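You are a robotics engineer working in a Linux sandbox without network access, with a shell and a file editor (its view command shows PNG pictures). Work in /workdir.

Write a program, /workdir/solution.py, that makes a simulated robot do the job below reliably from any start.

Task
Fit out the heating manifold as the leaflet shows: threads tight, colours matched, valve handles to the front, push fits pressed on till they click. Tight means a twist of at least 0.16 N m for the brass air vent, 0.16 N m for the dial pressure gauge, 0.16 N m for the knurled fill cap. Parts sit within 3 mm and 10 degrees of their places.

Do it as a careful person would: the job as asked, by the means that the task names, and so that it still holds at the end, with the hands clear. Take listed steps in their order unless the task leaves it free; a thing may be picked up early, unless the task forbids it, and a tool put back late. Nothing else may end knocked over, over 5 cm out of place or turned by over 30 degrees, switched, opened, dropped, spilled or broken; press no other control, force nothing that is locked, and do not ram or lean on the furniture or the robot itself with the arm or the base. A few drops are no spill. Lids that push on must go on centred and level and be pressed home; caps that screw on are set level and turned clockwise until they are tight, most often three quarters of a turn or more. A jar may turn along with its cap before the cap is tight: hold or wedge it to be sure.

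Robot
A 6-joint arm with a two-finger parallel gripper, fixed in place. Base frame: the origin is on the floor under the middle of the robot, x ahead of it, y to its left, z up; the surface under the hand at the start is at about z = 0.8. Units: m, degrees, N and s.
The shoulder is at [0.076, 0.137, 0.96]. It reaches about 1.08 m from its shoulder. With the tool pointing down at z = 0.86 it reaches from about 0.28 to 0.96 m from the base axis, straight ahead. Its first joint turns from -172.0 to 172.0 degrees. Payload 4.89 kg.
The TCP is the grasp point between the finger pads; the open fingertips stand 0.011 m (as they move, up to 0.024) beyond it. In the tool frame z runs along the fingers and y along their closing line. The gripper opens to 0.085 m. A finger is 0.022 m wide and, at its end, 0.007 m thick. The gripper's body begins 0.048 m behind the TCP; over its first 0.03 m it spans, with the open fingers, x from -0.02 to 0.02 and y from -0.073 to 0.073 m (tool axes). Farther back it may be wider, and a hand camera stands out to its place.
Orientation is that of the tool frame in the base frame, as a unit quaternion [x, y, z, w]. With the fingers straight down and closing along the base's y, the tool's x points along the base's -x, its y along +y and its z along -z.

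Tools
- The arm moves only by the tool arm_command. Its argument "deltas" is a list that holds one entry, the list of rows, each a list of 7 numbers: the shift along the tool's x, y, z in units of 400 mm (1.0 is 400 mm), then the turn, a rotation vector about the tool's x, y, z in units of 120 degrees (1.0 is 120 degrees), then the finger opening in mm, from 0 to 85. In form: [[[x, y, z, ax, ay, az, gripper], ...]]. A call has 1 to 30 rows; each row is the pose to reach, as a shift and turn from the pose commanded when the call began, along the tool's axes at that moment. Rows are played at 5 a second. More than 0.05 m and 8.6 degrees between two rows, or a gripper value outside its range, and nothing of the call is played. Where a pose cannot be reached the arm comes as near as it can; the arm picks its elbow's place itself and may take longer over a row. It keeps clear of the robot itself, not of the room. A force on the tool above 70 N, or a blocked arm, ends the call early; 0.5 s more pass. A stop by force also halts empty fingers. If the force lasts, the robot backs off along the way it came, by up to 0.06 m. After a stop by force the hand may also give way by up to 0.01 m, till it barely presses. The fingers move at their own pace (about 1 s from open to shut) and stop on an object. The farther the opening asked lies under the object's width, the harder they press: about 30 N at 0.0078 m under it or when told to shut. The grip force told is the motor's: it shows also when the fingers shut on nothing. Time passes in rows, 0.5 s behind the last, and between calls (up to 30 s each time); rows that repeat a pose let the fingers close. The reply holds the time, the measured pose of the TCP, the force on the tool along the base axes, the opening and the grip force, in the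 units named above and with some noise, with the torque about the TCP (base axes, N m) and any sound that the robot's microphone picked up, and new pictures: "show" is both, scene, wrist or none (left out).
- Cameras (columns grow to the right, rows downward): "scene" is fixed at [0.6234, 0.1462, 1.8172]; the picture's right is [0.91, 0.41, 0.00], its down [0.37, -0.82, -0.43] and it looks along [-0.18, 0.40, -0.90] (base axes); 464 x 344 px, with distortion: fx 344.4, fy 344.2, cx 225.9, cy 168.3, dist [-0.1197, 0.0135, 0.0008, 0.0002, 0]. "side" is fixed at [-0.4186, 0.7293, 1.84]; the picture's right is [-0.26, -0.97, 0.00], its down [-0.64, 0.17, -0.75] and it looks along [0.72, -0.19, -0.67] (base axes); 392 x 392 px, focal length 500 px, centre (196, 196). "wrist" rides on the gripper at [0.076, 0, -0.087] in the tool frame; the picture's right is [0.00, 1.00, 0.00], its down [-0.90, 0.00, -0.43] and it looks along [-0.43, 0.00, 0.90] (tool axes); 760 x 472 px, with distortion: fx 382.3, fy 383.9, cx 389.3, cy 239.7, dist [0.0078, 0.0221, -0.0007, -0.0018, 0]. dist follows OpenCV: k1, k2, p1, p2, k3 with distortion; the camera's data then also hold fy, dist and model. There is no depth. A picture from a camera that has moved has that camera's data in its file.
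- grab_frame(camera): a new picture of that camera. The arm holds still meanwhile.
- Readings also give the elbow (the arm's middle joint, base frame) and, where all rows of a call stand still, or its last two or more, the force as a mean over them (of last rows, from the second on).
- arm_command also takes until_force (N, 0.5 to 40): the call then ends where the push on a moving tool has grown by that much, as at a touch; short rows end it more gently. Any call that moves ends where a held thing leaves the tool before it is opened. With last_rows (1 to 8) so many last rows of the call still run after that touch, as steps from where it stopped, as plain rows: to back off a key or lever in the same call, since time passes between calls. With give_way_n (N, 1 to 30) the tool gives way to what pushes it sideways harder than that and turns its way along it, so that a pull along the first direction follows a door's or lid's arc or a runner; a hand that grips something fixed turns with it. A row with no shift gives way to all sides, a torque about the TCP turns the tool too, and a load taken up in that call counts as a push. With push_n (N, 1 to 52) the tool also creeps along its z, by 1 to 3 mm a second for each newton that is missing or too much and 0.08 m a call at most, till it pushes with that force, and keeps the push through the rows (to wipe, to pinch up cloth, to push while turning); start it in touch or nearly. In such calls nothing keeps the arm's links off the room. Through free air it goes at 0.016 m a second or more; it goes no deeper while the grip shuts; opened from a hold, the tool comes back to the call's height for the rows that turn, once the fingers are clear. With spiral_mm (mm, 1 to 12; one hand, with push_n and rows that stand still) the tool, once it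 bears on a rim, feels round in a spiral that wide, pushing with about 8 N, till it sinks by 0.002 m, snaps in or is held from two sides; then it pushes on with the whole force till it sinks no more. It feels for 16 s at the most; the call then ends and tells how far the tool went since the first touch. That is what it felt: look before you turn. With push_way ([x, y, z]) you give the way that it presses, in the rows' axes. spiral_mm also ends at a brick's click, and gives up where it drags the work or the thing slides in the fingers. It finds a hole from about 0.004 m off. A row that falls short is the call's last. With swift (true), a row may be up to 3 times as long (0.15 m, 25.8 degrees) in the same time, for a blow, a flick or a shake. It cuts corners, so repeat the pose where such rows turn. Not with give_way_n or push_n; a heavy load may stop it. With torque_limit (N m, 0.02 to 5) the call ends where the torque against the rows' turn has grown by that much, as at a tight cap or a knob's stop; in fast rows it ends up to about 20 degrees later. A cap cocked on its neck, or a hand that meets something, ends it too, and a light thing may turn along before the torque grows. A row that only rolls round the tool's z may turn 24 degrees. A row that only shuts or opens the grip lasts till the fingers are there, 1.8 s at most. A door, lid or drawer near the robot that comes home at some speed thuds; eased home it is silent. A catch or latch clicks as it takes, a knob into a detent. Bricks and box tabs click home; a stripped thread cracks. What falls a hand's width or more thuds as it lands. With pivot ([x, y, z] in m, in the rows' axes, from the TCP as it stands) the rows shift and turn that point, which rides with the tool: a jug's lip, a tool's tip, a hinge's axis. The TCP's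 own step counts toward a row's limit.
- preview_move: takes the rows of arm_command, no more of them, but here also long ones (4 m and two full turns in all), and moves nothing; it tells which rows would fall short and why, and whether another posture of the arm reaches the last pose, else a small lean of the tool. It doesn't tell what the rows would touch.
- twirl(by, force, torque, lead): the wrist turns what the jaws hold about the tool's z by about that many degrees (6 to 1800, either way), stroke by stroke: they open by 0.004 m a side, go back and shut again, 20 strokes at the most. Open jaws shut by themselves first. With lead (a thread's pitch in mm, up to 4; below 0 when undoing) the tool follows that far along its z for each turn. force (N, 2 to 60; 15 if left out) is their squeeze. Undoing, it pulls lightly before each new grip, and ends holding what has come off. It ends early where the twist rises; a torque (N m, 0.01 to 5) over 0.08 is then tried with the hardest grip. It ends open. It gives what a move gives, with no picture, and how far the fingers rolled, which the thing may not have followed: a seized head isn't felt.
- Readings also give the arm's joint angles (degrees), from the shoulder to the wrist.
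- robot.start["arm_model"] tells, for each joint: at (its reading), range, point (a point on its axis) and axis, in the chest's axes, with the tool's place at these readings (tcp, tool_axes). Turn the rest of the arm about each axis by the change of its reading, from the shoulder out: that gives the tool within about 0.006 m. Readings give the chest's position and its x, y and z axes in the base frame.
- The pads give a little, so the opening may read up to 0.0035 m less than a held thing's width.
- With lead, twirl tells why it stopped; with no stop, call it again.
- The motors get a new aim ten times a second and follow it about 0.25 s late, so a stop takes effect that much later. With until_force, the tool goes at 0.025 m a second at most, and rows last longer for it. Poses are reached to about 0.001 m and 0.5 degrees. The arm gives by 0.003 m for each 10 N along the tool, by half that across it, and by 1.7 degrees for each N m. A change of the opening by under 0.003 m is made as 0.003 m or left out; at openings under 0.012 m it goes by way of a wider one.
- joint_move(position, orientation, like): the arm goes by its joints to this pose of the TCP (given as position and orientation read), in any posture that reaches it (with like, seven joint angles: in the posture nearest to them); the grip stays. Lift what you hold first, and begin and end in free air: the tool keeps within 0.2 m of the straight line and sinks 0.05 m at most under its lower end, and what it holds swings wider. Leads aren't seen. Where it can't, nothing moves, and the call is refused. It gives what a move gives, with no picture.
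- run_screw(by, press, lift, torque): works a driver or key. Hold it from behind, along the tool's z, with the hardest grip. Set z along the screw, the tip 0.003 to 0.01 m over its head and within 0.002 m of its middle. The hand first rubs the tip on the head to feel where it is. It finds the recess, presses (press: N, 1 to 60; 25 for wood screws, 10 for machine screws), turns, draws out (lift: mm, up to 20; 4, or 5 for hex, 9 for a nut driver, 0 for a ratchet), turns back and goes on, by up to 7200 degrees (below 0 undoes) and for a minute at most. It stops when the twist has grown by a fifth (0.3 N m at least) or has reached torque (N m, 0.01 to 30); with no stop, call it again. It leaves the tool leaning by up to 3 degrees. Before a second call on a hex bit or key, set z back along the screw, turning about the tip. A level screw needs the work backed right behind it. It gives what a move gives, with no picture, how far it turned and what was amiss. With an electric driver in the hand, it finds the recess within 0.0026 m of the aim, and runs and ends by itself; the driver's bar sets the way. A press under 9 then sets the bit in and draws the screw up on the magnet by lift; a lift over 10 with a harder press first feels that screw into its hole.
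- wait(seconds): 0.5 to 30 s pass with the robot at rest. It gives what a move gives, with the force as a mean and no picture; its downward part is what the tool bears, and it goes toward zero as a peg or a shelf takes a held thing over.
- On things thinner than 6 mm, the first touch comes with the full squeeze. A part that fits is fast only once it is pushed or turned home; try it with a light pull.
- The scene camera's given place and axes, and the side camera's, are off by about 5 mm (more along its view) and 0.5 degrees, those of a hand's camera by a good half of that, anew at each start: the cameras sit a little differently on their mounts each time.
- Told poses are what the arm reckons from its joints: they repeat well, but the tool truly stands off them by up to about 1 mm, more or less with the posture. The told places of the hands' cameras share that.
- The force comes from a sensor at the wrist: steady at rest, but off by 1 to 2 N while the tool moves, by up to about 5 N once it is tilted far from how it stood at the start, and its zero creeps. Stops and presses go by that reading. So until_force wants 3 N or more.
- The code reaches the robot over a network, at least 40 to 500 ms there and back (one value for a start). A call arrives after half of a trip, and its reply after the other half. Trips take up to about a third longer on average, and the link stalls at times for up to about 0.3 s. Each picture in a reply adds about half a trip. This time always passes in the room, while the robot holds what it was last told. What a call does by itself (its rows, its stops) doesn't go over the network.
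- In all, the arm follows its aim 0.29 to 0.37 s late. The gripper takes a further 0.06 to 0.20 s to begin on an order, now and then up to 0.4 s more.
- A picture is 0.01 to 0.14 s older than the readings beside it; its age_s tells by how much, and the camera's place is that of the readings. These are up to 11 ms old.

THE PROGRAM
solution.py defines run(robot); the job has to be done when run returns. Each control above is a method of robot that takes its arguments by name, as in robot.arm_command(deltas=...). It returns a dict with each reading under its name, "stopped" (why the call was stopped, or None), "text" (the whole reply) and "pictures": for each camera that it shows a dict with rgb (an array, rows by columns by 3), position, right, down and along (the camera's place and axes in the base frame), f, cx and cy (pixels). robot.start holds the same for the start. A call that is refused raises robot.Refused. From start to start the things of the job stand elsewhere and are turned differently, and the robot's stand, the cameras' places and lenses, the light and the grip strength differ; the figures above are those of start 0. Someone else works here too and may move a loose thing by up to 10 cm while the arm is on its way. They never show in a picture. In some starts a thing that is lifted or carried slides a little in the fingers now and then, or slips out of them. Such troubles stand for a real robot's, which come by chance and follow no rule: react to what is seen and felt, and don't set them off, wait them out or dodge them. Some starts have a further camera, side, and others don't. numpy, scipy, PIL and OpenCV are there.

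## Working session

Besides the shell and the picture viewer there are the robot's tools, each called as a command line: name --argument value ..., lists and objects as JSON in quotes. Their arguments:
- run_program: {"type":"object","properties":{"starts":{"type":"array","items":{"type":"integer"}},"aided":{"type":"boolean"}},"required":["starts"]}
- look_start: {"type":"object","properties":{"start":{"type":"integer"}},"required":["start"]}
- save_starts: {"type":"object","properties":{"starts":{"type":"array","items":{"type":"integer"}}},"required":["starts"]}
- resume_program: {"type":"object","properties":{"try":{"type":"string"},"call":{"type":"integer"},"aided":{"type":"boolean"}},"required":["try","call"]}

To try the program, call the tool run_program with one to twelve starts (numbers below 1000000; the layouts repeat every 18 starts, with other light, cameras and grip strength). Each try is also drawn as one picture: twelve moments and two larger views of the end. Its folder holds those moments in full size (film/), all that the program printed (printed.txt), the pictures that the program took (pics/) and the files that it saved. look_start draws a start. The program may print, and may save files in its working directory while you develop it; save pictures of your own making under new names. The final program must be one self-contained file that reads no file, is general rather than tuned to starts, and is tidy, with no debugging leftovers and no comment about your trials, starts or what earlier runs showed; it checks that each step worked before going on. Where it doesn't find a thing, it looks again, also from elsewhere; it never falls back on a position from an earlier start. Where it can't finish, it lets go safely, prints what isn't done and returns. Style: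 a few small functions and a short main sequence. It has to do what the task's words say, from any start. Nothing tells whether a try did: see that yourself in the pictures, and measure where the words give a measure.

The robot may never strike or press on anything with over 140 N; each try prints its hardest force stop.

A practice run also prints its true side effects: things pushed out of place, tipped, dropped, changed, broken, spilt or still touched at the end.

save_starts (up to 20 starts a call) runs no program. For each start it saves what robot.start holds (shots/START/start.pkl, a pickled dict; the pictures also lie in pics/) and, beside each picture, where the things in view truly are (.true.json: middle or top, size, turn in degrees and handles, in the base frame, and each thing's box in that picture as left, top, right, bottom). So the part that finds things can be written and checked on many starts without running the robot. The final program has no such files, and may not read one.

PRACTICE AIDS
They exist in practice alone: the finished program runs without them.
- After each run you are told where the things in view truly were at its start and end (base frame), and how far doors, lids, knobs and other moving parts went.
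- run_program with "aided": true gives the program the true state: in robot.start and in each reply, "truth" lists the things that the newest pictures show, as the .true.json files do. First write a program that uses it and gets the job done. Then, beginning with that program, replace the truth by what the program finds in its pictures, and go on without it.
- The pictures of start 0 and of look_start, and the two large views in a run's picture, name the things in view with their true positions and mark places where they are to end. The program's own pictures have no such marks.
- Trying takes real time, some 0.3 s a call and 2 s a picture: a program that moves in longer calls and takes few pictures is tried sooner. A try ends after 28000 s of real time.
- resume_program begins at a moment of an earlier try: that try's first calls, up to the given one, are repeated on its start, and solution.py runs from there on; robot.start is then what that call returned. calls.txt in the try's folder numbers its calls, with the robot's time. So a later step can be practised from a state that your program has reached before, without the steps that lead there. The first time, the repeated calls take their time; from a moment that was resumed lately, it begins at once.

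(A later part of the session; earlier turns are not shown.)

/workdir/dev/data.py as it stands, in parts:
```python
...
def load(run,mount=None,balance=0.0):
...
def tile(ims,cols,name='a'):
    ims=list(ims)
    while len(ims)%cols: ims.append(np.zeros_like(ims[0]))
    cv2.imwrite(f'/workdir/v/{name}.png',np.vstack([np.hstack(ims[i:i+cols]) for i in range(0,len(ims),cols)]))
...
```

```bash
cd /workdir/dev/src; cat 80_job*; cat ../dbg.py
```

```text
# ---------------------------------------------------------------- taking stock

TABLE_HEIGHT = 0.8
CALIBRATION_ANGLES = [(0, 0), (0, -25), (55, 0), (110, 10), (0, 20), (-55, 0), (-110, 10)]  # yaw, lean
INSPECTION_ANGLES = [[(-50, 0), (50, 0)], [(115, -10), (0, -20), (-115, -10)]]
SURVEY_STOPS = np.array([-47, -38, -29, -17, -7, 6, 15, 27, 37, 45]) / 100  # uneven, as the ports repeat evenly
SURVEY_ROWS = [(-0.1, 0, 0.46, 14), (0.03, 0.06, 0.47, -14), (0.1, 0.15, 0.4, 0),  # y, z, range, lean
               (-0.22, 0, 0.36, 8), (0.1, 0, 0.4, 28)]


class Bench:
    """What is known of the workplace: the manifold's pose, the parts, and points on everything else."""

    def __init__(self, pose):
        self.pose, self.parts, self.clutter = pose, leaflet(), np.zeros((0, 3))
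        self.touched, self.doubted, self.surveys = [], [], 0

    def at(self, x, y, z=0.0):
        return origin(self.pose @ shift([x, y, z]))

    def port(self, part, height):
        """The part's pose over its port with its foot at this height and its handle to the front."""
        return self.pose @ shift([PORTS[part.port], 0, height]) @ turn(Z, -90)

    def placed(self, without=None):
        return [part for part in self.parts if part.pose is not None and part is not without]

    def room(self, without=None):
        skins = [place(part.pose, part.shape.skin) for part in self.placed(without)]
        return Room(self.pose, np.vstack([self.clutter, *self.touched, place(self.pose, manifold_skin()), *skins]))

    def in_parts(self, points, margin, without=None):
        inside = np.zeros(len(points), bool)
        for part in self.placed(without):
            inside |= part.shape.contains(local(part.pose, points), margin)
        return inside

    def note_clutter(self, points):
        """Keeps the points that are on neither the manifold nor a part. Tall things tip easily and are made thicker."""
        x, y, z = abs(local(self.pose, points).T)
        clutter = ((x > 0.175) | (y > 0.035)) & ~self.in_parts(points, 0.008)
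        tall = thinned(points[clutter & (z > 0.12) & ((x > 0.2) | (y > 0.08))], 0.01)
        self.clutter = np.vstack([points[clutter], *(tall + 0.01 * side for side in [*around(4), -2 * Z])])

    def doubts(self, shape, pose):
        """How often a closer look has not shown such a part at this place."""
        return sum(norm(middle_of(shape, pose) - spot) < 0.012 for sought, spot in self.doubted if sought is shape)

    def ranked(self, shape, fits):
        """The fits that are neither another part nor the same thing again, best first; doubted ones count less."""
        kept = []
        for quality, pose in sorted(((quality - 0.2 * self.doubts(shape, pose), pose) for quality, pose in fits),
                                    key=lambda result: -result[0]):
            if (self.in_parts(place(pose, shape.skin), 2 * MM).mean() < 0.3
                    and all(norm(middle_of(shape, pose) - middle_of(shape, other)) > 0.02 for _, other in kept)):
                kept.append((quality, pose))
        return kept


def find_manifold(arm):
    """Spots the manifold, swinging the arm aside for new pictures if need be, and calibrates the hand camera on it."""
    first = arm.joints
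    for swing in (0, 30, -30, 60, -60):
        if swing:
            arm.follow(links_at(arm.base, arm.spaced([arm.joints, first + [swing, 0, 0, 0, 0, 0]], [0.03]))[3])
            arm.hold(show="both")
        score, rough = max((spot_manifold(View(picture), TABLE_HEIGHT - TABLE)
                            for picture in arm.reply["pictures"].values()), key=lambda found: found[0])
        if score > 0.6:
            bench = Bench(rough)
            views = [view for yaw, lean in CALIBRATION_ANGLES
                     for view in arm.visit(bench.room(), bench.at(0, -0.02, 0.03), 0.33, yaw, lean)]
            bench.pose, arm.mount = calibrate(views, rough)
            arm.balance = board_tone(views, bench.pose)
            return bench
    raise Trouble("the manifold was not found")


def search(views, bench, shape, count, hints):
    """Fits of parts of this shape, best first: sought where hinted, upright and toppled, until enough are sure."""
    def too_few():
        return sum(quality > shape.sure + 0.1 for quality, _ in bench.ranked(shape, fits)) < count

    hinted = [(best_views(views, middle_of(shape, pose)), pose) for pose in hints]
    fits = [settle(near, shape, [pose]) for near, pose in hinted if len(near) > 1]
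    if too_few():
        spots = [(best_views(views, seed), seed) for seed in seeds(views, bench.pose, shape, 12)]
        spots = [(near, seed) for near, seed in spots if len(near) > 1]
        fits += [settle(near, shape, guesses_near(near, bench.pose, shape, seed, UPRIGHT)[1]) for near, seed in spots]
    if too_few():
        rest = [(*guesses_near(near, bench.pose, shape, seed, toppled(shape)), near) for near, seed in spots]
        fits += [settle(near, shape, guesses) for _, guesses, near in sorted(rest, key=lambda one: -one[0])[:7]]
    return [(quality, pose) for quality, pose in bench.ranked(shape, fits) if quality > shape.sure - 0.25]


def survey(arm, bench):
    """Looks over the bench, from elsewhere and more widely each time, for the loose parts and for all else."""
    room, views, stops = bench.room(), [], SURVEY_STOPS + RANDOM.uniform(-0.02, 0.02)
    for y, z, distance, lean in SURVEY_ROWS[:3 + bench.surveys // 2]:
        views += [view for x in stops for view in arm.visit(room, bench.at(x, y, z), distance, 0, lean, opening=0)]
        stops = stops[::-1]
    loose = {part: part.pose for part in bench.parts if not part.in_port}
    for part in loose:
        part.pose = None
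    for shape in dict.fromkeys(part.shape for part in loose):
        alike = [part for part in loose if part.shape is shape]
        hints = [loose[part] for part in alike if loose[part] is not None]
        for part, found in zip(alike, search(views, bench, shape, len(alike), hints)):
            part.quality, part.pose = found
    bench.note_clutter(point_cloud(views, bench.pose))
    bench.surveys += 1


def straightened(shape, pose):
    """The pose, set quite upright or quite upside down if it nearly is."""
    top, up = pose @ shift(shape.hold[1] * Z), np.sign(axis(pose)[2]) * Z
    return frame(origin(top), axis(top, 0), up) @ shift(-shape.hold[1] * Z) if angle(axis(pose), up) < 8 else pose


def measure(views, bench, shape, guess):
    """The quality and pose of the best fit near the guess. A valve's ends look alike, so it keeps its direction."""
    middle, stances = middle_of(shape, guess), np.array([shift(-origin(guess)) @ guess] * 3)
    guesses = [guesses_near(views, bench.pose, shape, middle, some)[1] for some in (stances, toppled(shape))]
    pose = settle(views, shape, [guess, *np.concatenate(guesses)])[1]
    ends = [0, 180] if shape.handle is None else [180 * (dot(axis(pose), axis(guess)) < -0.5)]
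    pose = settle(views, shape, swung(shape, pose, turn(X, np.array(ends))))[1]
    return settle(views, shape, [settle(views, shape, [pose, *swung(shape, pose, turn(around(4), 12))])[1]])


def inspect(arm, bench, part):
    """Measures a loose part from near by, from more sides unless it clearly stands upright. Returns the views.

    A part that was seen well before and is still in the same place may now show poorly, as in the hand's shadow.
    """
    if part.pose is None:
        raise Trouble("it was not found")
    shape, middle, views, quality = part.shape, middle_of(part.shape, part.pose), [], 0
    leeway = 0.1 * min(bench.doubts(shape, part.pose), 1)
    for angles in INSPECTION_ANGLES:
        views += [view for yaw, lean in angles for view in arm.visit(bench.room(), middle, 0.2, yaw, lean)]
        views = best_views(views, middle)
        if len(views) > 1:
            quality, part.pose = measure(views, bench, shape, part.pose)
            if quality < 0.6 * shape.sure or (quality > shape.sure + 0.1 and angle(axis(part.pose), Z) < 4):
                break
    moved = norm(middle_of(shape, part.pose) - middle)
    if part.quality > shape.sure + 0.1 and moved < 0.006:
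        leeway = 0.3 * shape.sure
    if quality < shape.sure - leeway or bench.in_parts(place(part.pose, shape.skin), 2 * MM, part).mean() > 0.3:
        bench.doubted.append((shape, middle))
        part.pose = None
        raise Trouble("it is not where it was seen")
    part.pose, part.hidden = straightened(shape, part.pose), part.hidden and moved < 0.002
    part.quality = max(quality, part.quality)
    return views


# ---------------------------------------------------------------- carrying a part

def rests(arm, bench, part):
    """Poses for the part on a free spot of the board's front strip: turned about, upright or, if upside down, lying.

    With each comes whether it may be turned about its own axis, and a cost if it would stand on a narrow foot.
    """
    shape, yaws = part.shape, turn(Z, np.arange(0, 360, 45))
    spots = place(bench.pose, grid(np.arange(-0.28, 0.29, 0.01), np.arange(-0.135, -0.105, 0.01), [BOARD]))
    gaps = bench.room(part).fine.query(spots + 0.02 * Z)[0]
    spot = spots[np.argmax(np.minimum(gaps, 0.075) - 0.1 * abs(norm(spots - arm.base) - 0.55))]
    stances = [(yaw @ shift(-middle_of(shape, part.pose)) @ part.pose, False) for yaw in yaws] + [(np.eye(4), True)]
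    if axis(part.pose)[2] < -0.5:
        stances += [(yaw @ turn(Y, -90) @ shift(-shape.middle), shape.handle is None) for yaw in yaws]
    narrow = shape.profile[:3, 1].max() < 0.01
    return [(shift(spot - place(stance, shape.skin)[:, 2].min() * Z) @ stance, spin, 30 * narrow * (axis(stance)[2] > 0.9))
            for stance, spin in stances]


def plan(arm, bench, part):
    """How to take the part and where to: over its port, or else to a free spot from where that can be done.

    Returns the grasp, the goal and whether the goal is the port.
    """
    shape, room = part.shape, bench.room(part)
    grasps, costs = grasps_on(shape)

    def to_port(picks):
        return best_transfer(arm, room, shape, grasps, picks, bench.port(part, part.ready),
                             part.entry - part.ready + HOVER, shape.handle is None)

    picks = pick_costs(arm, room, shape, part.pose, grasps, costs)
    direct, grasp, goal = to_port(picks)
    options = [(direct, grasp, goal, True)]
    for rest, spin, unsteady in rests(arm, bench, part) if direct > 9 else []:
        first, grasp, goal = best_transfer(arm, room, shape, grasps, picks, rest, HOVER, spin)
        if np.isfinite(first):
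            second = min(to_port(pick_costs(arm, room, shape, goal, grasps, costs))[0], 40)
            if second < direct - 2:
                options.append((first + unsteady + second / 2 + 1, grasp, goal, False))
    cost, *choice = min(options, key=lambda option: option[0])
    if not np.isfinite(cost):
        part.pose = None
        raise Trouble("there is no way to take it")
    return choice


def last_look(arm, part, views):
    """Checks that the part is still there, unless it has turned out to be hidden from here, and refines its pose."""
    shape, view, middle = part.shape, arm.look(), middle_of(part.shape, part.pose)
    quality, pose = settle([view], shape, [part.pose])
    aside = norm(np.cross(middle_of(shape, pose) - middle, unit(middle - origin(view.camera))))
    missed, excused = quality < 0.55 * part.quality or aside > 0.004, part.hidden
    part.hidden = missed and not excused
    if part.hidden:
        raise Trouble("it is hidden or has moved")
    if not missed:
        part.pose = straightened(shape, settle(views + [view], shape, [part.pose], (2, 2))[1])


def close_on(arm, bench, part, tool):
    """Goes in along the fingers to this pose and grips the part."""
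    width, back = 2 * part.shape.radius, tool @ shift(-APPROACH * Z)
    arm.move(tool, 0.004, until_force=4)
    if norm(origin(arm.pose) - origin(tool)) > 0.003:
        tips = grid([-0.008, 0, 0.008], np.array([-1, 1]) * (arm.width / 2 + 0.004), [tip_length(arm.width) + MM])
        bench.touched.append(place(arm.pose, tips))
        arm.move(back)
        raise Trouble("the fingers met something on their way in")
    arm.grip(width - SQUEEZE)
    if abs(arm.width + 1.5 * MM - width) > 0.004:
        arm.grip(width + SPARE)
        arm.move(back)
        raise Trouble("the fingers did not get hold of it")


def pick(arm, bench, part, views, grasp):
    arm.grip(2 * part.shape.radius + SPARE)
    arm.travel(bench.room(), part.pose @ grasp @ shift(-APPROACH * Z))
    last_look(arm, part, views)
    tool = part.pose @ grasp
    close_on(arm, bench, part, tool)
    arm.carry(part.shape, np.linalg.inv(grasp @ step(step_between(tool, arm.pose) * [1, 0, 1, 0, 1, 0])))
    arm.move(lifted(part.shape, tool), 0.008)
    check_grip(arm, part)


def gripping(arm, part):
    return arm.held is not None and arm.width > 2 * part.shape.radius - 0.006


def check_grip(arm, part):
    if not gripping(arm, part):
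        raise Trouble("it slipped out of the fingers")


def check_hold(arm, part):
    """Looks at the part in the hand, where it may have slid."""
    shape, view = part.shape, arm.look()
    check_grip(arm, part)
    pose, tips = arm.pose @ arm.held, origin(arm.pose @ shift(0.015 * Z))
    gripped = origin(pose) + axis(pose) * np.clip(dot(tips - origin(pose), axis(pose)), *shape.hold)
    pivot, fits = frame(gripped, np.cross(axis(arm.pose, 1), axis(pose)), axis(pose)), []
    for slide in np.arange(0, 0.021, 0.002):
        fitted, _, support = fit([view], lambda eye: shape.outline(eye, whole=True), shift(-slide * Z) @ pose, pivot,
                                 [0.001, 0.0005, 0.002, 0.01, 0.04, 0], [5, 3, 2, 2])
        fits.append((support - 5 * slide, fitted))
    arm.carry(shape, np.linalg.inv(arm.pose) @ max(fits, key=lambda result: result[0])[1])


def let_go(arm, part):
    part.pose = arm.pose @ arm.held
    arm.carry(part.shape, None)
    arm.grip(2 * part.shape.radius + SPARE)
    arm.move(shift(HOVER * Z) @ arm.pose, 0.01)


def lay_down(arm, bench, part, goal):
    arm.travel(bench.room(part), shift(HOVER * Z) @ goal @ np.linalg.inv(arm.held))
    check_hold(arm, part)
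    arm.move(shift(-0.008 * Z) @ goal @ np.linalg.inv(arm.held), 0.002, until_force=4)
    let_go(arm, part)


def set_in(arm, bench, part, goal):
    """Lowers the part into its port; pushes lightly if it binds, and feels for the way in if it stays on the rim.

    If it has slid in the fingers, its height does not tell whether it is in, so that has to be felt.
    """
    def tool_at(height):
        return shift((height - part.ready) * Z) @ goal @ np.linalg.inv(arm.held)

    def left():
        check_grip(arm, part)
        return (origin(arm.pose @ arm.held) - origin(goal))[2]

    half, taken, arm.heard = (part.entry - part.ready) / 2, origin(arm.held), ""
    arm.travel(bench.room(part), tool_at(part.entry + HOVER))
    for _ in range(2):
        check_hold(arm, part)
        arm.move(tool_at(part.entry + 0.006), 0.01)
        arm.move(tool_at(part.ready - 0.008), 0.002, until_force=5)
        down, slid = (-Z @ arm.pose[:3, :3]).tolist(), part.threaded and norm(origin(arm.held) - taken) > half
        if left() > 1.5 * MM:
            arm.hold(6, push_n=8, push_way=down)
        if left() > half or slid:
            slid &= "sank" not in str(arm.hold(push_n=8, push_way=down, spiral_mm=4)["stopped"])
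        if (left() < half and not slid) or "snap" in arm.heard:
            part.in_port = True
            return let_go(arm, part)
        arm.move(tool_at(part.entry + HOVER), 0.01)
    raise Trouble("it does not go into its port")


def free_hand(arm, bench, part):
    """After trouble: puts down a part that is still in the hand, or notes that it fell, maybe into its port."""
    arm.hold(5)
    if gripping(arm, part):
        room, grasp = bench.room(part), np.linalg.inv(arm.held)[None]
        goal = min(rests(arm, bench, part),
                   key=lambda rest: rest[2] + place_costs(arm, room, part.shape, rest[0], grasp, HOVER, True)[0])[0]
        try:
            lay_down(arm, bench, part, goal)
        except Trouble:
            if gripping(arm, part):
                arm.move(shift(-0.4 * Z) @ arm.pose, 0.005, until_force=4)
    if arm.held is not None:
        let_go(arm, part)
        port = bench.port(part, part.ready)
        part.pose = port if norm((origin(part.pose) - origin(port))[:2]) < 0.01 else None


# ---------------------------------------------------------------- fastening

TWIST = 0.22  # N m; 0.16 counts as tight
PITCH = 1.3  # mm


def screw_tight(arm, bench, part):
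    """Turns the part from above until the twist has risen; undoes it if that comes too soon for a thread run home."""
    shape, room, rolled = part.shape, bench.room(part), 0
    top = bench.port(part, part.ready + max(shape.hold[0] + 0.005, shape.hold[1] - 0.016))
    tools = top @ AZIMUTHS @ frame(tip_length(2 * shape.radius) * Z, X, -Z)
    strokes = tools[:, None] @ turn(Z, np.arange(0, 121, 30))
    tool = tools[np.argmin(path_costs(arm, room, strokes, 2 * shape.radius + 0.014))]
    arm.travel(bench.room(), shift(HOVER * Z) @ tool)
    arm.grip(2 * shape.radius + SPARE)
    arm.move(tool, 0.004, until_force=4)
    while norm(origin(arm.pose) - origin(tool)) < 0.012 and rolled < 2500 and not part.fast:
        reply = arm.twirl(by=720, force=15, torque=TWIST, lead=PITCH)
        rolled += reply["fingers rolled"]
        part.fast = "twist" in str(reply["stopped"]) and rolled > 500
        if reply["stopped"] and not part.fast:
            arm.twirl(by=-rolled - 360, force=30, lead=-PITCH)
            arm.grip(2 * shape.radius + SPARE)
            break
    arm.move(shift(HOVER * Z) @ arm.pose, 0.01)
    if not part.fast:
        raise Trouble("its thread did not run home")


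def press_home(arm, bench, part):
    """Presses on the part's top with shut fingers until it clicks."""
    top = bench.port(part, part.ready + part.shape.length)
    tools = top @ AZIMUTHS @ frame(0 * X, X, -Z) @ turn(X, np.array([[0], [-8], [8]])) @ shift(-tip_length(0) * Z)
    costs = path_costs(arm, bench.room(part), shift(np.outer([0, 0.02], Z)) @ tools[..., None, :, :], 0)
    costs += np.array([[0], [1], [1]]) + angle(axis(tools, 0), axis(arm.pose, 0)) / 200
    tool = tools[np.unravel_index(np.argmin(costs), costs.shape)]
    arm.travel(bench.room(), shift(0.025 * Z) @ tool)
    arm.grip(0)
    for force in (28, 38):
        arm.move(shift(-0.03 * Z) @ tool, 0.003, until_force=force)
        arm.move(shift(0.02 * Z) @ tool, 0.01)
        part.fast = "snap" in arm.heard
        if part.fast:
            return
    if part.shape.handle is not None:  # only one end of a valve takes the port, so it must be upside down
        part.pose = swung(part.shape, part.pose, turn(X, 180))
    raise Trouble("it did not click")


def set_straight(arm, bench, part, pose):
    """Grips a part that sits askew at this pose, and moves it to where it belongs."""
    goal, opening, (grasps, costs) = bench.port(part, part.seat), 2 * part.shape.radius + SPARE, grasps_on(part.shape)
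    paths = (np.array([pose, goal])[:, None] @ grasps[:, :, None, None] @ shift(np.outer([0, 0.3, 1], -APPROACH * Z)))
    costs = costs + path_costs(arm, bench.room(part), paths.reshape(*costs.shape, -1, 4, 4), opening, np.isfinite(costs))
    if np.isfinite(costs.min()):
        grasp = grasps[np.unravel_index(np.argmin(costs), costs.shape)]
        arm.grip(opening)
        arm.travel(bench.room(), pose @ grasp @ shift(-APPROACH * Z))
        close_on(arm, bench, part, pose @ grasp)
        arm.move(goal @ grasp, 0.001)
        arm.grip(opening)
        arm.move(goal @ grasp @ shift(-APPROACH * Z), 0.01)


def verify(arm, bench, part):
    """Looks whether the part sits in its place, and measures the manifold anew as it shifts a little in its cradle."""
    shape, yaw = part.shape, RANDOM.uniform(25, 45)
    part.pose, part.done = bench.port(part, part.seat), False
    views = [view for side in (yaw, -yaw) for view in arm.visit(bench.room(), middle_of(shape, part.pose), 0.24, side, -15)]
    if not views:
        raise Trouble("it could not be looked at")
    bench.pose = fit(views, manifold_outline, bench.pose, bench.pose, [MM, MM, 0.2 * MM, 0, 0, 0.003], [3, 2, 2])[0]
    goal = bench.port(part, part.seat)
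    quality, pose = settle(views, shape, [goal, bench.port(part, part.ready)], (6, 4, 3, 2, 2))
    error = step_between(goal @ shift(shape.middle), pose @ shift(shape.middle))
    if quality < 0.6 * shape.sure or abs(error[2]) > 3 * MM or norm(error[3:5]) > np.radians(8):
        raise Trouble("it is not seen in its place")
    if norm(error[:2]) > 2.2 * MM or abs(error[5]) > np.radians(5):
        if not part.threaded:
            set_straight(arm, bench, part, goal @ step(error * [1, 1, 0, 0, 0, 1]))
        raise Trouble("it sat askew")
    part.done = True


# ---------------------------------------------------------------- the job

GOES = 12


def fetch(arm, bench, part):
    """Brings the part into its port, or to a spot from where that can be done."""
    if part.pose is None:
        survey(arm, bench)
    views = inspect(arm, bench, part)
    grasp, goal, to_port = plan(arm, bench, part)
    pick(arm, bench, part, views, grasp)
    (set_in if to_port else lay_down)(arm, bench, part, goal)


def fasten(arm, bench, part):
    """Screws or presses the part home. If that fails, it counts as loose again."""
    try:
        (screw_tight if part.threaded else press_home)(arm, bench, part)
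    finally:
        part.in_port = part.fast


def install(arm, bench, part, below):
    """Takes the part from wherever it is to being seen fast in its place, in several goes if need be."""
    for _ in range(GOES):
        try:
            if not part.in_port:
                fetch(arm, bench, part)
            if part.in_port and not part.fast:
                fasten(arm, bench, part)
            if part.fast:
                for fitted in below[:1] + [part]:  # the valve may have turned under the part
                    verify(arm, bench, fitted)
                return
        except (Trouble, arm.robot.Refused) as trouble:
            print(f"{part.name}: {trouble}")
            free_hand(arm, bench, part)


def run(robot):
    arm = Arm(robot)
    try:
        bench = find_manifold(arm)
    except (Trouble, robot.Refused) as trouble:
        return print(f"Nothing is done: {trouble}")
    for index, part in enumerate(bench.parts):
        below = [other for other in bench.parts[:index] if other.port == part.port]
        if all(other.fast for other in below):
            install(arm, bench, part, below)
    arm.move(shift(0.05 * Z) @ arm.pose)
    left = [part.name for part in bench.parts if not part.done]
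    print("Not done: " + ", ".join(left) if left else "The manifold is fitted out.")


# ======== development logging (not part of the solution)
import pickle, time as _time, traceback
np.set_printoptions(precision=1, suppress=True, linewidth=200)
META, STACK, LOG, G = [], [], open('log.txt', 'w'), {}
_print = print
def log(*a):
    _print('%6.1f' % (G['arm'].reply['time'] if 'arm' in G else 0), *a, file=LOG, flush=True)
def print(*a):
    log('PRINT', *a); _print(*a, flush=True)
def brief(r):
    d = {k[:7]: r[k] for k in ('stopped', 'heard', 'force', 'gripper_width', 'fingers rolled', 'strokes', 'the tool went since the first touch') if r.get(k) is not None}
    if 'stopped' in d: d['stopped'] = d['stopped'].split('; the commanded')[0].replace('the force on the tool changed by as much as was asked', 'F').replace('stopped in ', '')
    return ' '.join('%s=%s' % kv for kv in d.items())
_init, _look, _note, _rows = Arm.__init__, Arm.look, Arm.note, Arm.rows
def init(self, robot):
    _init(self, robot); G['arm'] = self; G['n'] = 0; G['cpu'] = _time.process_time()
def look(self):
    v = _look(self)
    META.append(dict(tag=STACK[-1] if STACK else '', part=G.get('part'), tool=v.tool, opening=v.opening, truth=self.reply.get('truth'), time=self.reply['time'], mount=self.mount, balance=self.balance, call=G['n'],
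                     bench=G['bench'].pose if 'bench' in G else None, pos=np.array(self.reply['pictures']['wrist']['position'])))
    pickle.dump(META, open('meta.pkl', 'wb'))
    return v
def rows(self, steps, **o):
    G['opt'] = o
    return _rows(self, steps, **o)
def note(self, reply):
    G['n'] += 1; r = _note(self, reply); o = G.pop('opt', {'twirl': 1})
    if (o and 'show' not in o) or r['stopped'] or r.get('heard'):
        at = self.pose if self.held is None else self.pose @ self.held
        log('    #%d' % G['n'], {k: v for k, v in o.items() if k != 'push_way'}, 'tcp' if self.held is None else 'foot', local(G['bench'].pose, origin(at)[None])[0] * 1e3 if 'bench' in G else '', 'roll %.0f' % self.joints[-1], brief(r))
    return r
Arm.__init__, Arm.look, Arm.note, Arm.rows = init, look, note, rows
def show(part, pose):
    if pose is None: return 'None'
    b = G['bench'].pose; m = middle_of(part.shape, pose)
    s = 'mid %s axis %s' % (local(b, m[None])[0] * 1e3, np.round(axis(pose) @ b[:3, :3], 2).tolist())
    c = origin(pose @ shift(part.shape.middle + (0.006 * X if part.shape.handle is not None else 0)))
    T = [t for t in (G['arm'].reply.get('truth') or (META[-1]['truth'] if META else None) or []) if 'size' in t and abs(t['size'][2] - part.shape.length) < 0.0015]
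    if T:
        t = min(T, key=lambda t: norm(c - t['centre'])); s += ' | off truth %s tilt %.0f/%s yaw %s' % ((c - t['centre']) @ b[:3, :3] * 1e3, angle(axis(pose), Z), t['tilt'], t['yaw'])
    return s
def wrap(name):
    f = globals()[name]
    def g(*a, **k):
        part = next((x for x in a if isinstance(x, Part)), None)
        for x in a:
            if isinstance(x, Bench): G['bench'] = x
        if part: G['part'] = part.name
        STACK.append(name); log('#%d' % G['n'], name, part.name if part else '', 'cpu %.0f' % (_time.process_time() - G['cpu']))
        before = G['arm'].held
        try: r = f(*a, **k)
        finally: STACK.pop()
        arm = G['arm']
        if name == 'survey':
            pickle.dump((G['bench'].pose, G['bench'].clutter, [(p.name, p.pose) for p in G['bench'].parts]), open('survey%d.pkl' % G['n'], 'wb'))
            for p in G['bench'].parts:
                if not p.in_port: log('     ', p.name, show(p, p.pose))
        if name == 'inspect': log('     ', show(part, part.pose))
        if name == 'plan':
            g_, goal, port = r[0], r[1], r[2]
            log('      lean %.0f tip at %s to_port %s tool axis at goal %s' % (angle(axis(g_), -Z), origin(g_ @ shift(0.024 * Z)) * 1e3, port, np.round(axis(goal @ g_) @ G['bench'].pose[:3, :3], 2).tolist()))
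        if name == 'pick': log('      width %.1f grip %.0f' % (arm.width * 1e3, arm.reply['grasp_force']))
        if name == 'check_hold':
            log('      change', step_between(before, arm.held) * np.repeat([1e3, 57.3], 3), 'width %.1f' % (arm.width * 1e3)); log('      before', show(part, arm.pose @ before)); log('      after ', show(part, arm.pose @ arm.held))
        return r
    globals()[name] = g
for _n in 'find_manifold survey inspect plan pick check_hold let_go lay_down set_in screw_tight press_home verify free_hand set_straight'.split(): wrap(_n)
_settle = settle
def settle(views, shape, guesses, *a):
    r = _settle(views, shape, guesses, *a)
    if STACK and STACK[-1] != 'survey': log('      settle', len(views), len(guesses), '%.2f' % r[0])
    if STACK and STACK[-1] == 'verify':
        part = next(p for p in G['bench'].parts if p.name == G['part'])
        log('      VERIFY', part.name, '%.2f' % r[0], step_between(G['bench'].port(part, part.seat) @ shift(shape.middle), r[1] @ shift(shape.middle)) * np.repeat([1e3, 57.3], 3), show(part, r[1]).split('|')[-1])
    return r
_search = search
def search(views, bench, shape, count, hints):
    ranked, last = bench.ranked, []
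    def spy(shape, fits):
        last[:] = ranked(shape, fits); return last
    bench.ranked = spy
    try: return _search(views, bench, shape, count, hints)
    finally:
        del bench.ranked
        log('      search', next(p.name for p in bench.parts if p.shape is shape), [(round(float(q), 2), np.int32(local(bench.pose, middle_of(shape, p)[None])[0, :2] * 1e3).tolist()) for q, p in last[:count + 2]])
_run = run
def run(robot):
    try: _run(robot)
    except Exception: print(traceback.format_exc()[-900:])
```

```bash
cd /workdir/dev; cat t20.py; echo ------; cat t21.py; echo -----; cat data.py; cat build.sh; cat collect2.py; cat stat.py
```

```text
from data import *
import sys
class FakeArm(Arm):
    def __init__(s,start):
        st=pickle.load(open(f'/workdir/shots/{start}/start.pkl','rb')); Arm.__init__(s,type('R',(),dict(start=st)))
def describe(arm,B,part):
    t=time.process_time()
    try: g,goal,port=plan(arm,B,part)
    except Trouble as e: print('   ',part.name,e); return
    tool=part.pose@g; j=joints_for(arm.base,tool)
    print('   ',part.name,'lean %.0f tip %s port %s'%(angle(axis(g),-Z),origin(g@shift(tip_length(2*part.shape.radius)*Z))*1e3,port),'axis at pick',axis(tool)@B.pose[:3,:3],'goal',axis(goal@g)@B.pose[:3,:3],'part axis',axis(goal)@B.pose[:3,:3],'gaps',np.array(arm.gaps(B.room(part),j,2*part.shape.radius+SPARE))*1e3,'%.0fs'%(time.process_time()-t))
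    return goal,port
if __name__=='__main__':
  np.set_printoptions(precision=1)
  for start in map(int,sys.argv[1:]):
    V=[v for v in load(f'015_start{start}') if v.tag in('row0','row1','row2')]; B=Bench(V[-1].meta['bench']); arm=FakeArm(start); t=time.process_time()
    for shape in dict.fromkeys(p.shape for p in B.parts):
        alike=[p for p in B.parts if p.shape is shape]
        for p,f in zip(alike,search(V,B,shape,len(alike),[])): p.quality,p.pose=f
    B.note_clutter(point_cloud(V,B.pose)); print(start,'%.0fs'%(time.process_time()-t),[round(float(p.quality),2) for p in B.parts],len(B.clutter))
    pickle.dump((B.pose,B.clutter,[p.pose for p in B.parts]),open(f'/workdir/runs/015_start{start}/state.pkl','wb'))
    for p in B.parts:
        p.pose=straightened(p.shape,p.pose)
        for k in range(3):
            r=describe(arm,B,p)
            if r is None or r[1]: break
            p.pose=r[0]
        p.pose=B.port(p,p.seat)
------
from t20 import *
np.set_printoptions(precision=1)
bp,cl,poses=pickle.load(open('/workdir/runs/015_start9/state.pkl','rb')); B=Bench(bp); B.clutter=cl; arm=FakeArm(9)
for p,q in zip(B.parts,poses): p.pose=q
p=B.parts[0]; print(local(bp,middle_of(VENT,p.pose)[None])*1e3, axis(p.pose)@bp[:3,:3])
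p.pose=bp@frame(np.array([-438,-31.7,0.2])*MM,Z,np.array([.61,.79,0]))@shift(-VENT.middle)
describe(arm,B,p)
grasps,costs=grasps_on(VENT); ok=np.isfinite(costs); G=grasps[ok]; room=B.room(p)
tools=(p.pose@G)[:,None]; paths=np.concatenate([tools@shift(np.outer([0,.2,.5,1],-APPROACH*Z)),lifted(VENT,tools)],1)
J=joints_for(arm.base,paths); r=np.isfinite(J).all((1,2)); print(len(G),r.sum()); G,J,paths=G[r],J[r],paths[r]
th,fl=arm.gaps(room,J,2*VENT.radius+SPARE); s=fl.min(1)>.0005; print(s.sum())
idx=np.where(s)[0][np.argsort(-th[s].min(1))[:10]]
for i in idx: print('lean %.0f'%angle(axis(G[i]),-Z),origin(G[i]@shift(.0236*Z))*1e3,axis(paths[i,0])@bp[:3,:3],'cam',axis(paths[i,0],0)@bp[:3,:3],th[i]*1e3,fl[i,0]*1e3)
i=idx[0]; L=local(bp,cl); P=Plot([-0.44,-0.04,0.12],0.16,650,((0,1),(0,2))); P.add(L[(L[:,2]<.25)],panels=[0]); P.add(L[abs(L[:,1]+.04)<.07],panels=[1])
b=hand_balls(2*VENT.radius+SPARE); P.add(local(bp,place(paths[i,0],b[:,:3])),(200,0,200),b[:,3]*1.12); P.add(local(bp,place(p.pose,VENT.skin)),(0,0,0)); P.save()
-----
from lib import *
import pickle,json,glob,os,time
def load(run,mount=None,balance=0.0):
    d='/workdir/runs/'+run
    meta=pickle.load(open(d+'/meta.pkl','rb'))
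    F=sorted(glob.glob(d+'/pics/*_wrist.png'),key=lambda f:int(os.path.basename(f).split('_')[0]))[1:]
    out=[]
    for m,f in zip(meta,F):
        p=json.load(open(f[:-4]+'.json')); assert abs(np.array(p['position'])-m['pos']).max()<1e-3,(f,)
        p['rgb']=cv2.imread(f)[...,::-1].copy()
        v=View(p,m.get('mount',mount) if mount is None else mount,m.get('balance',balance) if mount is None else balance,m['tool'],m['opening']); v.tag=m['tag'].replace('find_manifold','cal'); v.file=f; v.meta=m; v.raw=p['rgb']; out.append(v)
    return out
RUNS=['007_start14']+['008_start%d'%i for i in (3,5,7,9,10,12,13,22)]+['012_start%d'%i for i in (36,38,39,28,34,31,32,42,41,53)]
def things(run): return pickle.load(open(f'/workdir/runs/{run}/things.pkl','rb'))
def calibrated(run):
    bench,mount=pickle.load(open(f'/workdir/runs/{run}/cal.pkl','rb'))
    V=load(run,mount); b=board_tone([v for v in V if v.tag=='cal'],bench)
    for v in V: v.tones-=b
    return V,bench
def yaw(T): return np.degrees(np.arctan2(T[1,0],T[0,0]))
np.set_printoptions(precision=3,suppress=True,linewidth=200)
def overlay(v,pts,centre=None,half=(110,110),sc=2,gain=1.0,col=(0,255,0)):
    im=cv2.resize(np.uint8(np.clip(v.raw[...,::-1]*gain,0,255)),None,fx=sc,fy=sc,interpolation=cv2.INTER_CUBIC)
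    for q in v.project(pts): cv2.circle(im,tuple(int(x) for x in ((q+0.5)*sc-0.5)*16),9,col,-1,16,4)
    c=(v.project(centre)+0.5)*sc
    return cv2.getRectSubPix(im,(int(2*half[0]*sc),int(2*half[1]*sc)),(round(c[0])-0.5,round(c[1])-0.5))[::-1,::-1].copy()
def tile(ims,cols,name='a'):
    ims=list(ims)
    while len(ims)%cols: ims.append(np.zeros_like(ims[0]))
    cv2.imwrite(f'/workdir/v/{name}.png',np.vstack([np.hstack(ims[i:i+cols]) for i in range(0,len(ims),cols)]))
class Plot:
    """two orthographic panels (x-y and y-z or x-z) in the manifold's frame"""
    def __init__(s,c,half,px=600,pairs=((0,1),(1,2))):
        s.c,s.k,s.px,s.pairs=np.array(c),px/2/half,px,pairs; s.ims=[np.full((px,px,3),255,np.uint8) for _ in pairs]
        for im,(a,b) in zip(s.ims,pairs):
            for g in np.arange(-1,1,0.05):
                u=int(px/2+(g-s.c[a])*s.k); v=int(px/2-(g-s.c[b])*s.k)
                cv2.line(im,(u,0),(u,px),(225,225,225)); cv2.line(im,(0,v),(px,v),(225,225,225))
                cv2.putText(im,'%d'%round(g*1e3),(u,px-4),0,.35,(0,0,0)); cv2.putText(im,'%d'%round(g*1e3),(2,v),0,.35,(0,0,0))
    def add(s,P,col=None,R=None,panels=None):
        for k,(im,(a,b)) in enumerate(zip(s.ims,s.pairs)):
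            if panels is not None and k not in panels: continue
            C=cv2.applyColorMap(np.uint8(np.clip((P[:,2:]+.02)/.25,0,1)*255),cv2.COLORMAP_JET)[:,0].tolist() if len(P) else []
            for i in np.argsort(P[:,2]):
                p=P[i]; c=col or C[i]
                cv2.circle(im,(int(s.px/2+(p[a]-s.c[a])*s.k),int(s.px/2-(p[b]-s.c[b])*s.k)),1 if R is None else int(R[i]*s.k),c,-1 if R is None else 1)
    def save(s,name='a'): tile(s.ims,len(s.ims),name)
def view_of(f,m):
    p=json.load(open(f[:-4]+'.json')); p['rgb']=cv2.imread(f)[...,::-1].copy()
    v=View(p,m['mount'],m['balance'],m['tool'],m['opening']); v.raw=p['rgb']; v.meta=m; v.file=f; return v
#!/bin/bash
# build.sh [extra file]: concatenates src into solution.py (and lib.py for offline tests)
cd /workdir; cat dev/src/*.py > dev/lib.py; cat dev/src/*.py $1 > solution.py

def run(robot):
    arm = Arm(robot); bench = find_manifold(arm); G['bench'] = bench
    room, stops = bench.room(), np.array([-0.47, -0.38, -0.29, -0.17, -0.07, 0.06, 0.15, 0.27, 0.37, 0.45]) + np.random.default_rng().uniform(-0.02, 0.02)
    for k, (y, z, distance, lean) in enumerate(SURVEY_ROWS[:2] + [(0.1, 0.15, 0.40, 0), (0.1, 0.2, 0.38, -20)]):
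        STACK.append('row%d' % k)
        for x in stops: arm.visit(room, bench.at(x, y, z), distance, 0, lean, opening=0)
        stops = stops[::-1]
import re,sys,glob
def summarize(f):
    out=[];cur=None;step=''
    for l in open(f):
        m=re.match(r'\s*([\d.]+) #\d+ (\w+) (.*?) ?cpu',l)
        if m:
            step=m.group(2)
            if step=='set_in': cur=[m.group(3)[:14].replace('cap on the ','c-')]; out.append(cur)
            elif cur is not None and step in('let_go','press_home','screw_tight'): cur.append({'let_go':'|','press_home':'P','screw_tight':'S'}[step])
            elif step in ('inspect','survey','free_hand'): cur=None
            continue
        if cur is None: continue
        m=re.search(r"#\d+ (\{.*?\}) (foot|tcp) \[(.*?)\]",l)
        if m and "'until_force': 8" not in l and not (step=='screw_tight' and 'until' in l):
            z=float(m.group(3).split()[2]); k='sp' if 'spiral' in l else 'pu' if 'push_n' in l else 'tw' if 'twirl' in l else ''
            r=re.search(r'fingers=([-\d.]+)',l)
            cur.append(k+(r.group(1)[:-2] if r else '%.1f'%z)+('F' if 'F ' in l else '')+('*' if 'snap' in l else ''))
        m=re.search(r'VERIFY (.*?) ([\d.]+) \[(.*?)\].*yaw (.*)',l)
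        if m: cur.append('V%s y%s'%(m.group(3).split()[2],m.group(4)[:-2]) if 'valve' in m.group(1) else 'V'+m.group(3).split()[2])
    return out
if __name__=='__main__':
    rows=[(c[0],f.split('/')[1][4:],' '.join(c[1:])) for f in sys.argv[1:] for c in summarize(f)]
    key=lambda r:(('cap on' in r[0] or r[0].startswith('c-'))*5+('tail' in r[0] and not r[0].startswith('c-'))*4+('valve' in r[0])*3+('fill' in r[0])*2+('gauge' in r[0]))
    for r in sorted(rows,key=key): print('%-12s %-8s %s'%(r[0][:12],r[1][5:],r[2][:120]))
```

```bash
cd /workdir; ls runs | tail -40; ls runs/015_start9; cat v/truth.txt | head -60
```

```text
002_start1
003_start8
004_start8
005_start8
006_start8
007_start14
008_start10
008_start12
008_start13
008_start22
008_start3
008_start5
008_start7
008_start9
009_start1
009_start7
009_start8
012_start28
012_start31
012_start32
012_start34
012_start36
012_start38
012_start39
012_start41
012_start42
012_start53
013_start8
014_start12
014_start13
014_start14
014_start3
014_start4
014_start5
014_start7
014_start9
015_start28
015_start45
015_start5
015_start9
calls.txt
film
film.png
log.txt
meta.pkl
pics
printed.txt
solution.py
state.pkl
--- 0
  brass air ve 0.393 0.853 0.825 -135.0 90 0.809 0.841
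  dial pressur 0.38 0.672 0.831 82.0 0 0.809 0.853
  knurled fill 0.592 0.42 0.817 -166.0 0 0.809 0.826
  red banded p 0.817 0.456 0.854 -45.0 0 0.809 0.899
  red push fit 0.408 0.779 0.839 -45.0 0 0.809 0.869
  white push f 0.419 0.367 0.813 -158.0 0 0.8 0.826
  white push f 0.722 0.332 0.822 134.0 0 0.809 0.835
  white push f 0.776 0.319 0.822 -143.0 0 0.809 0.835
--- 1
  brass air ve 0.292 0.517 0.825 -35.0 90 0.809 0.841
  dial pressur 0.507 0.419 0.831 53.0 0 0.809 0.853
  knurled fill 0.407 0.305 0.808 101.0 0 0.8 0.817
  red banded p 0.746 0.385 0.854 -45.0 0 0.809 0.899
  red push fit 0.337 0.708 0.839 -45.0 0 0.809 0.869
  white push f 0.365 0.265 0.813 -150.0 0 0.8 0.826
  white push f 0.532 0.194 0.813 46.0 0 0.8 0.826
  white push f 0.561 0.254 0.822 100.0 0 0.809 0.835
--- 2
  brass air ve 0.305 0.531 0.816 51.0 90 0.794 0.838
  dial pressur 0.408 0.544 0.831 83.0 0 0.809 0.853
  knurled fill 0.492 0.339 0.808 43.0 0 0.8 0.817
  red banded p 0.852 0.421 0.854 -45.0 0 0.809 0.899
  red push fit 0.443 0.743 0.839 -45.0 0 0.809 0.869
  white push f 0.529 0.37 0.813 -160.0 0 0.8 0.826
  white push f 0.767 0.385 0.822 142.0 0 0.809 0.835
  white push f 0.773 0.274 0.822 38.0 0 0.809 0.835
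--- 3
  brass air ve 0.244 0.371 0.816 -133.0 90 0.798 0.834
  dial pressur 0.212 0.549 0.822 -42.0 92 0.792 0.852
  knurled fill 0.509 0.396 0.817 -29.0 0 0.809 0.826
  red banded p 0.746 0.386 0.854 -45.0 0 0.809 0.899
  red push fit 0.321 0.693 0.822 22.0 90 0.808 0.836
  white push f 0.412 0.333 0.813 -6.0 0 0.8 0.826
  white push f 0.574 0.303 0.822 -45.0 0 0.809 0.835
  white push f 0.587 0.245 0.822 -9.0 0 0.809 0.835
--- 4
  brass air ve 0.427 0.735 0.825 173.0 90 0.809 0.841
  dial pressur 0.405 0.419 0.831 104.0 0 0.809 0.853
  knurled fill 0.56 0.301 0.817 171.0 0 0.809 0.826
  red banded p 0.817 0.315 0.854 -45.0 0 0.809 0.899
  red push fit 0.408 0.637 0.839 -45.0 0 0.809 0.869
  white push f 0.49 0.268 0.813 168.0 0 0.8 0.826
  white push f 0.684 0.24 0.822 150.0 0 0.809 0.835
  white push f 0.717 0.074 0.812 -164.0 90 0.795 0.83
--- 5
  brass air ve 0.509 0.578 0.844 -145.0 0 0.811 0.878
  dial pressur 0.358 0.746 0.831 168.0 0 0.809 0.853
  knurled fill 0.572 0.476 0.817 -157.0 0 0.809 0.826
  red banded p 0.887 0.456 0.854 -45.0 0 0.809 0.899
  red push fit 0.479 0.779 0.839 -45.0 0 0.809 0.869
  white push f 0.569 0.404 0.812 135.0 90 0.797 0.827
  white push f 0.688 0.293 0.812 -48.0 90 0.797 0.827
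  white push f 0.759 0.39 0.822 0.0 0 0.809 0.835
--- 6
  brass air ve 0.283 0.68 0.825 -106.0 90 0.809 0.841
  dial pressur 0.334 0.602 0.822 -69.0 0 0.8 0.844
  knurled fill 0.539 0.47 0.817 77.0 0 0.809 0.826
  red banded p 0.781 0.491 0.854 -45.0 0 0.809 0.899
  red push fit 0.373 0.814 0.839 -45.0 0 0.809 0.869
```

```bash
cd /workdir/dev; ./build.sh dev/dbg.py; sed -i 's/^describe(arm,B,p)$/keep=p.pose; describe(arm,B,p); p.pose=keep/' t21.py; OMP_NUM_THREADS=1 python3 -u t21.py
```

```text
[[-438.3  -30.3   -2. ]] [ 0.6  0.8 -0. ]
    air vent there is no way to take it
8952 1779
340
lean 105 [-5.1 -1.4 30.4] [-0.   0.4 -0.9] cam [-0.6 -0.7 -0.2] [-6.2 -5.8 -4.1 12.3 -1.8] 2.1945786682339152
lean 105 [-5.1 -1.4 50.4] [-0.   0.4 -0.9] cam [-0.6 -0.7 -0.2] [-6.3 -3.  -0.2 10.2 -6.1] 2.1945786682339152
lean 120 [-4.6 -1.2 39.7] [ 0.1  0.5 -0.8] cam [-0.6 -0.6 -0.5] [-6.6 -6.5 -4.1  5.4 -1.9] 0.5212809746454328
lean 120 [-4.6 -1.2 43.7] [ 0.1  0.5 -0.8] cam [-0.6 -0.6 -0.5] [-6.6 -6.2 -3.3  4.8  1.4] 0.5212809746455438
lean 60 [-4.6 -1.2 54.3] [-0.5 -0.3 -0.8] cam [ 0.4  0.8 -0.5] [ 9.7 11.1 10.6 -1.  -6.7] 0.5212809746454328
lean 105 [-5.1 -1.4 26.4] [-0.   0.4 -0.9] cam [-0.6 -0.7 -0.2] [-6.7 -6.2 -3.9 12.6 -1.5] 2.194578668233693
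lean 105 [-5.1 -1.4 38.4] [-0.   0.4 -0.9] cam [-0.6 -0.7 -0.2] [-7.  -6.4 -3.  13.4 -0.8] 2.194578668233582
lean 105 [-5.1 -1.4 22.4] [-0.   0.4 -0.9] cam [-0.6 -0.7 -0.2] [-7.  -4.2 -3.6 13.2 -0.8] 2.1945786682339152
lean 120 [-4.6 -1.2 59.7] [ 0.1  0.5 -0.8] cam [-0.6 -0.6 -0.5] [-7.2 -7.2 -0.8  7.6 10.1] 0.5212809746455438
lean 105 [-5.1 -1.4 46.4] [-0.   0.4 -0.9] cam [-0.6 -0.7 -0.2] [-7.3 -4.  -0.3 13.1 -2.9] 2.194578668233693
```

View /workdir/v/a.png

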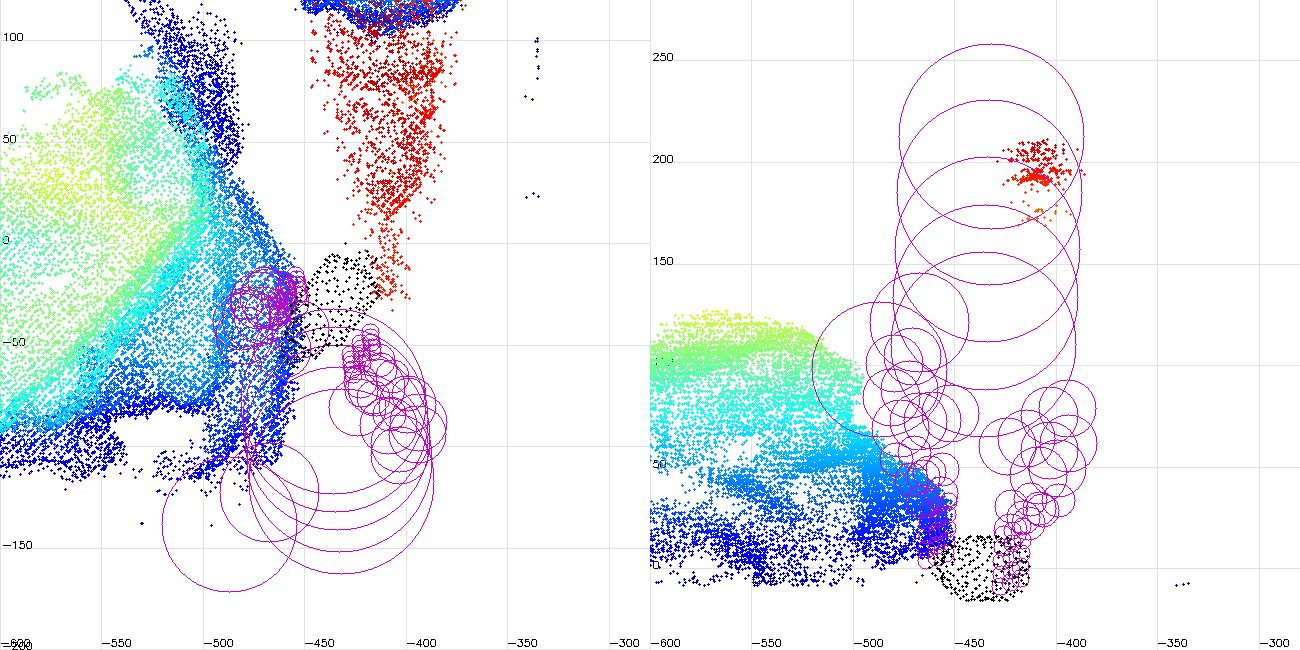

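```bash
cd /workdir; ls runs/015_start9/pics | head -70 | tr '\n' ' '; ls runs/014_start9/ ; grep -n "air vent" runs/014_start9/log.txt | head -40
```

```text
000_scene.json 000_scene.png 000_side.json 000_side.png 000_wrist.json 000_wrist.png 003_wrist.json 003_wrist.png 005_wrist.json 005_wrist.png 008_wrist.json 008_wrist.png 010_wrist.json 010_wrist.png 013_wrist.json 013_wrist.png 016_wrist.json 016_wrist.png 019_wrist.json 019_wrist.png 023_wrist.json 023_wrist.png 026_wrist.json 026_wrist.png 028_wrist.json 028_wrist.png 031_wrist.json 031_wrist.png 033_wrist.json 033_wrist.png 036_wrist.json 036_wrist.png 038_wrist.json 038_wrist.png 041_wrist.json 041_wrist.png 043_wrist.json 043_wrist.png 046_wrist.json 046_wrist.png 048_wrist.json 048_wrist.png 051_wrist.json 051_wrist.png 053_wrist.json 053_wrist.png 056_wrist.json 056_wrist.png 058_wrist.json 058_wrist.png 061_wrist.json 061_wrist.png 063_wrist.json 063_wrist.png 066_wrist.json 066_wrist.png 068_wrist.json 068_wrist.png 071_wrist.json 071_wrist.png 073_wrist.json 073_wrist.png 076_wrist.json 076_wrist.png 078_wrist.json 078_wrist.png 081_wrist.json 081_wrist.png 083_wrist.json 083_wrist.png calls.txt
film
film.png
log.txt
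meta.pkl
pics
printed.txt
solution.py
survey47.pkl
3:  94.7       search air vent [(1.18, [-438, -29]), (0.53, [46, -119]), (0.41, [-261, -76])]
13:  94.7       air vent mid [-438.8  -29.4   -4.2] axis [0.61, 0.79, 0.03] | off truth [-0.6  1.8 -4.3] tilt 88/90 yaw 98.0
25:  94.7 #47 inspect air vent cpu 105
33: 160.8 #58 plan air vent cpu 109
35: 160.8 #58 pick air vent cpu 127
40: 198.0 #64 lay_down air vent cpu 128
42: 237.9 #65 check_hold air vent cpu 129
47: 243.6 #67 let_go air vent cpu 129
48: 247.1 #69 inspect air vent cpu 129
56: 278.4 #80 plan air vent cpu 132
58: 278.4 #80 pick air vent cpu 134
63: 300.7 #86 set_in air vent cpu 134
64: 306.1 #87 check_hold air vent cpu 134
69: 311.7 #90 let_go air vent cpu 134
70: 315.0 #92 screw_tight air vent cpu 134
74: 432.6 #97 verify air vent cpu 135
76: 444.6       VERIFY air vent 1.46 [-0.2  0.5 -0.5  0.8  0.3  0. ]  off truth [ 0.7  0.6 -0.6] tilt 1/0 yaw 134.0
```

```bash
cd /workdir/dev; sed -n 25,64p ../runs/014_start9/log.txt | cut -c1-200; cat > t22.py <<'E'
from data import *
V=load('014_start9'); W=[v for v in V if v.tag in('inspect','pick') and v.meta['part']=='air vent'][:6]
bp=W[0].meta['bench']
ims=[cv2.resize(v.raw[::-1,::-1,::-1],None,fx=.85,fy=.85) for v in W]
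tile(ims,2)
E
python3 t22.py
```

```text
  94.7 #47 inspect air vent cpu 105
 138.1       settle 2 10 1.02
 138.1       settle 2 6 1.03
 138.1       settle 2 1 1.03
 160.8       settle 5 10 1.00
 160.8       settle 5 6 1.00
 160.8       settle 5 1 1.00
 160.8       mid [-438.   -31.7    0.2] axis [0.61, 0.79, -0.01] | off truth [ 0.2 -0.4  0.1] tilt 90/90 yaw 98.0
 160.8 #58 plan air vent cpu 109
 160.8       lean 90 tip at [ 0.7  2.8 49. ] to_port False tool axis at goal [-0.17, -0.23, -0.96]
 160.8 #58 pick air vent cpu 127
 189.3       settle 1 1 1.18
 189.3       settle 6 1 1.01
 193.9     #62 {'until_force': 4} tcp [-423.9  -22.9   20.1] roll 70 force=[0.3, -0.8, 0.6] gripper=0.0408
 198.0       width 31.6 grip 36
 198.0 #64 lay_down air vent cpu 128
 237.9     #65 {'until_force': 8} foot [ 176.1 -157.4   37.5] roll -70 force=[-0.1, -0.5, -1.1] gripper=0.0316
 237.9 #65 check_hold air vent cpu 129
 239.1       change [ 0.1 -0.6 -0.3  0.2 -0.1  0. ] width 31.6
 239.1       before mid [ 149.6 -136.9   37.6] axis [-0.79, 0.61, -0.0] | off truth [-0.8 -0.2  0.5] tilt 90/90 yaw -172.0
 239.1       after  mid [ 150.1 -136.8   38.2] axis [-0.79, 0.61, 0.0] | off truth [-0.4 -0.1  1. ] tilt 90/90 yaw -172.0
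 243.6     #67 {'until_force': 4} foot [ 177.2 -155.3   10.4] roll -70 stopped=row 17: F force=[0.1, 0.5, 0.4] gripper=0.0316
 243.6 #67 let_go air vent cpu 129
 247.1 #69 inspect air vent cpu 129
 260.6       settle 2 10 1.40
 260.6       settle 2 6 1.38
 260.6       settle 2 1 1.38
 278.4       settle 5 10 1.29
 278.4       settle 5 6 1.30
 278.4       settle 5 1 1.31
 278.4       mid [ 152.3 -133.2    9.5] axis [-0.8, 0.6, -0.0] | off truth [ 1.2 -0.   0.4] tilt 90/90 yaw -172.0
 278.4 #80 plan air vent cpu 132
 278.4       lean 45 tip at [-1.3 -5.  27.8] to_port True tool axis at goal [-0.0, 0.71, -0.71]
 278.4 #80 pick air vent cpu 134
 292.2       settle 1 1 1.50
 292.2       settle 6 1 1.30
 296.6     #84 {'until_force': 4} tcp [ 142.8 -126.3   21.1] roll -41 force=[-0.3, 1.7, 1.0] gripper=0.0404
 300.7       width 31.6 grip 38
 300.7 #86 set_in air vent cpu 134
 306.1 #87 check_hold air vent cpu 134
```

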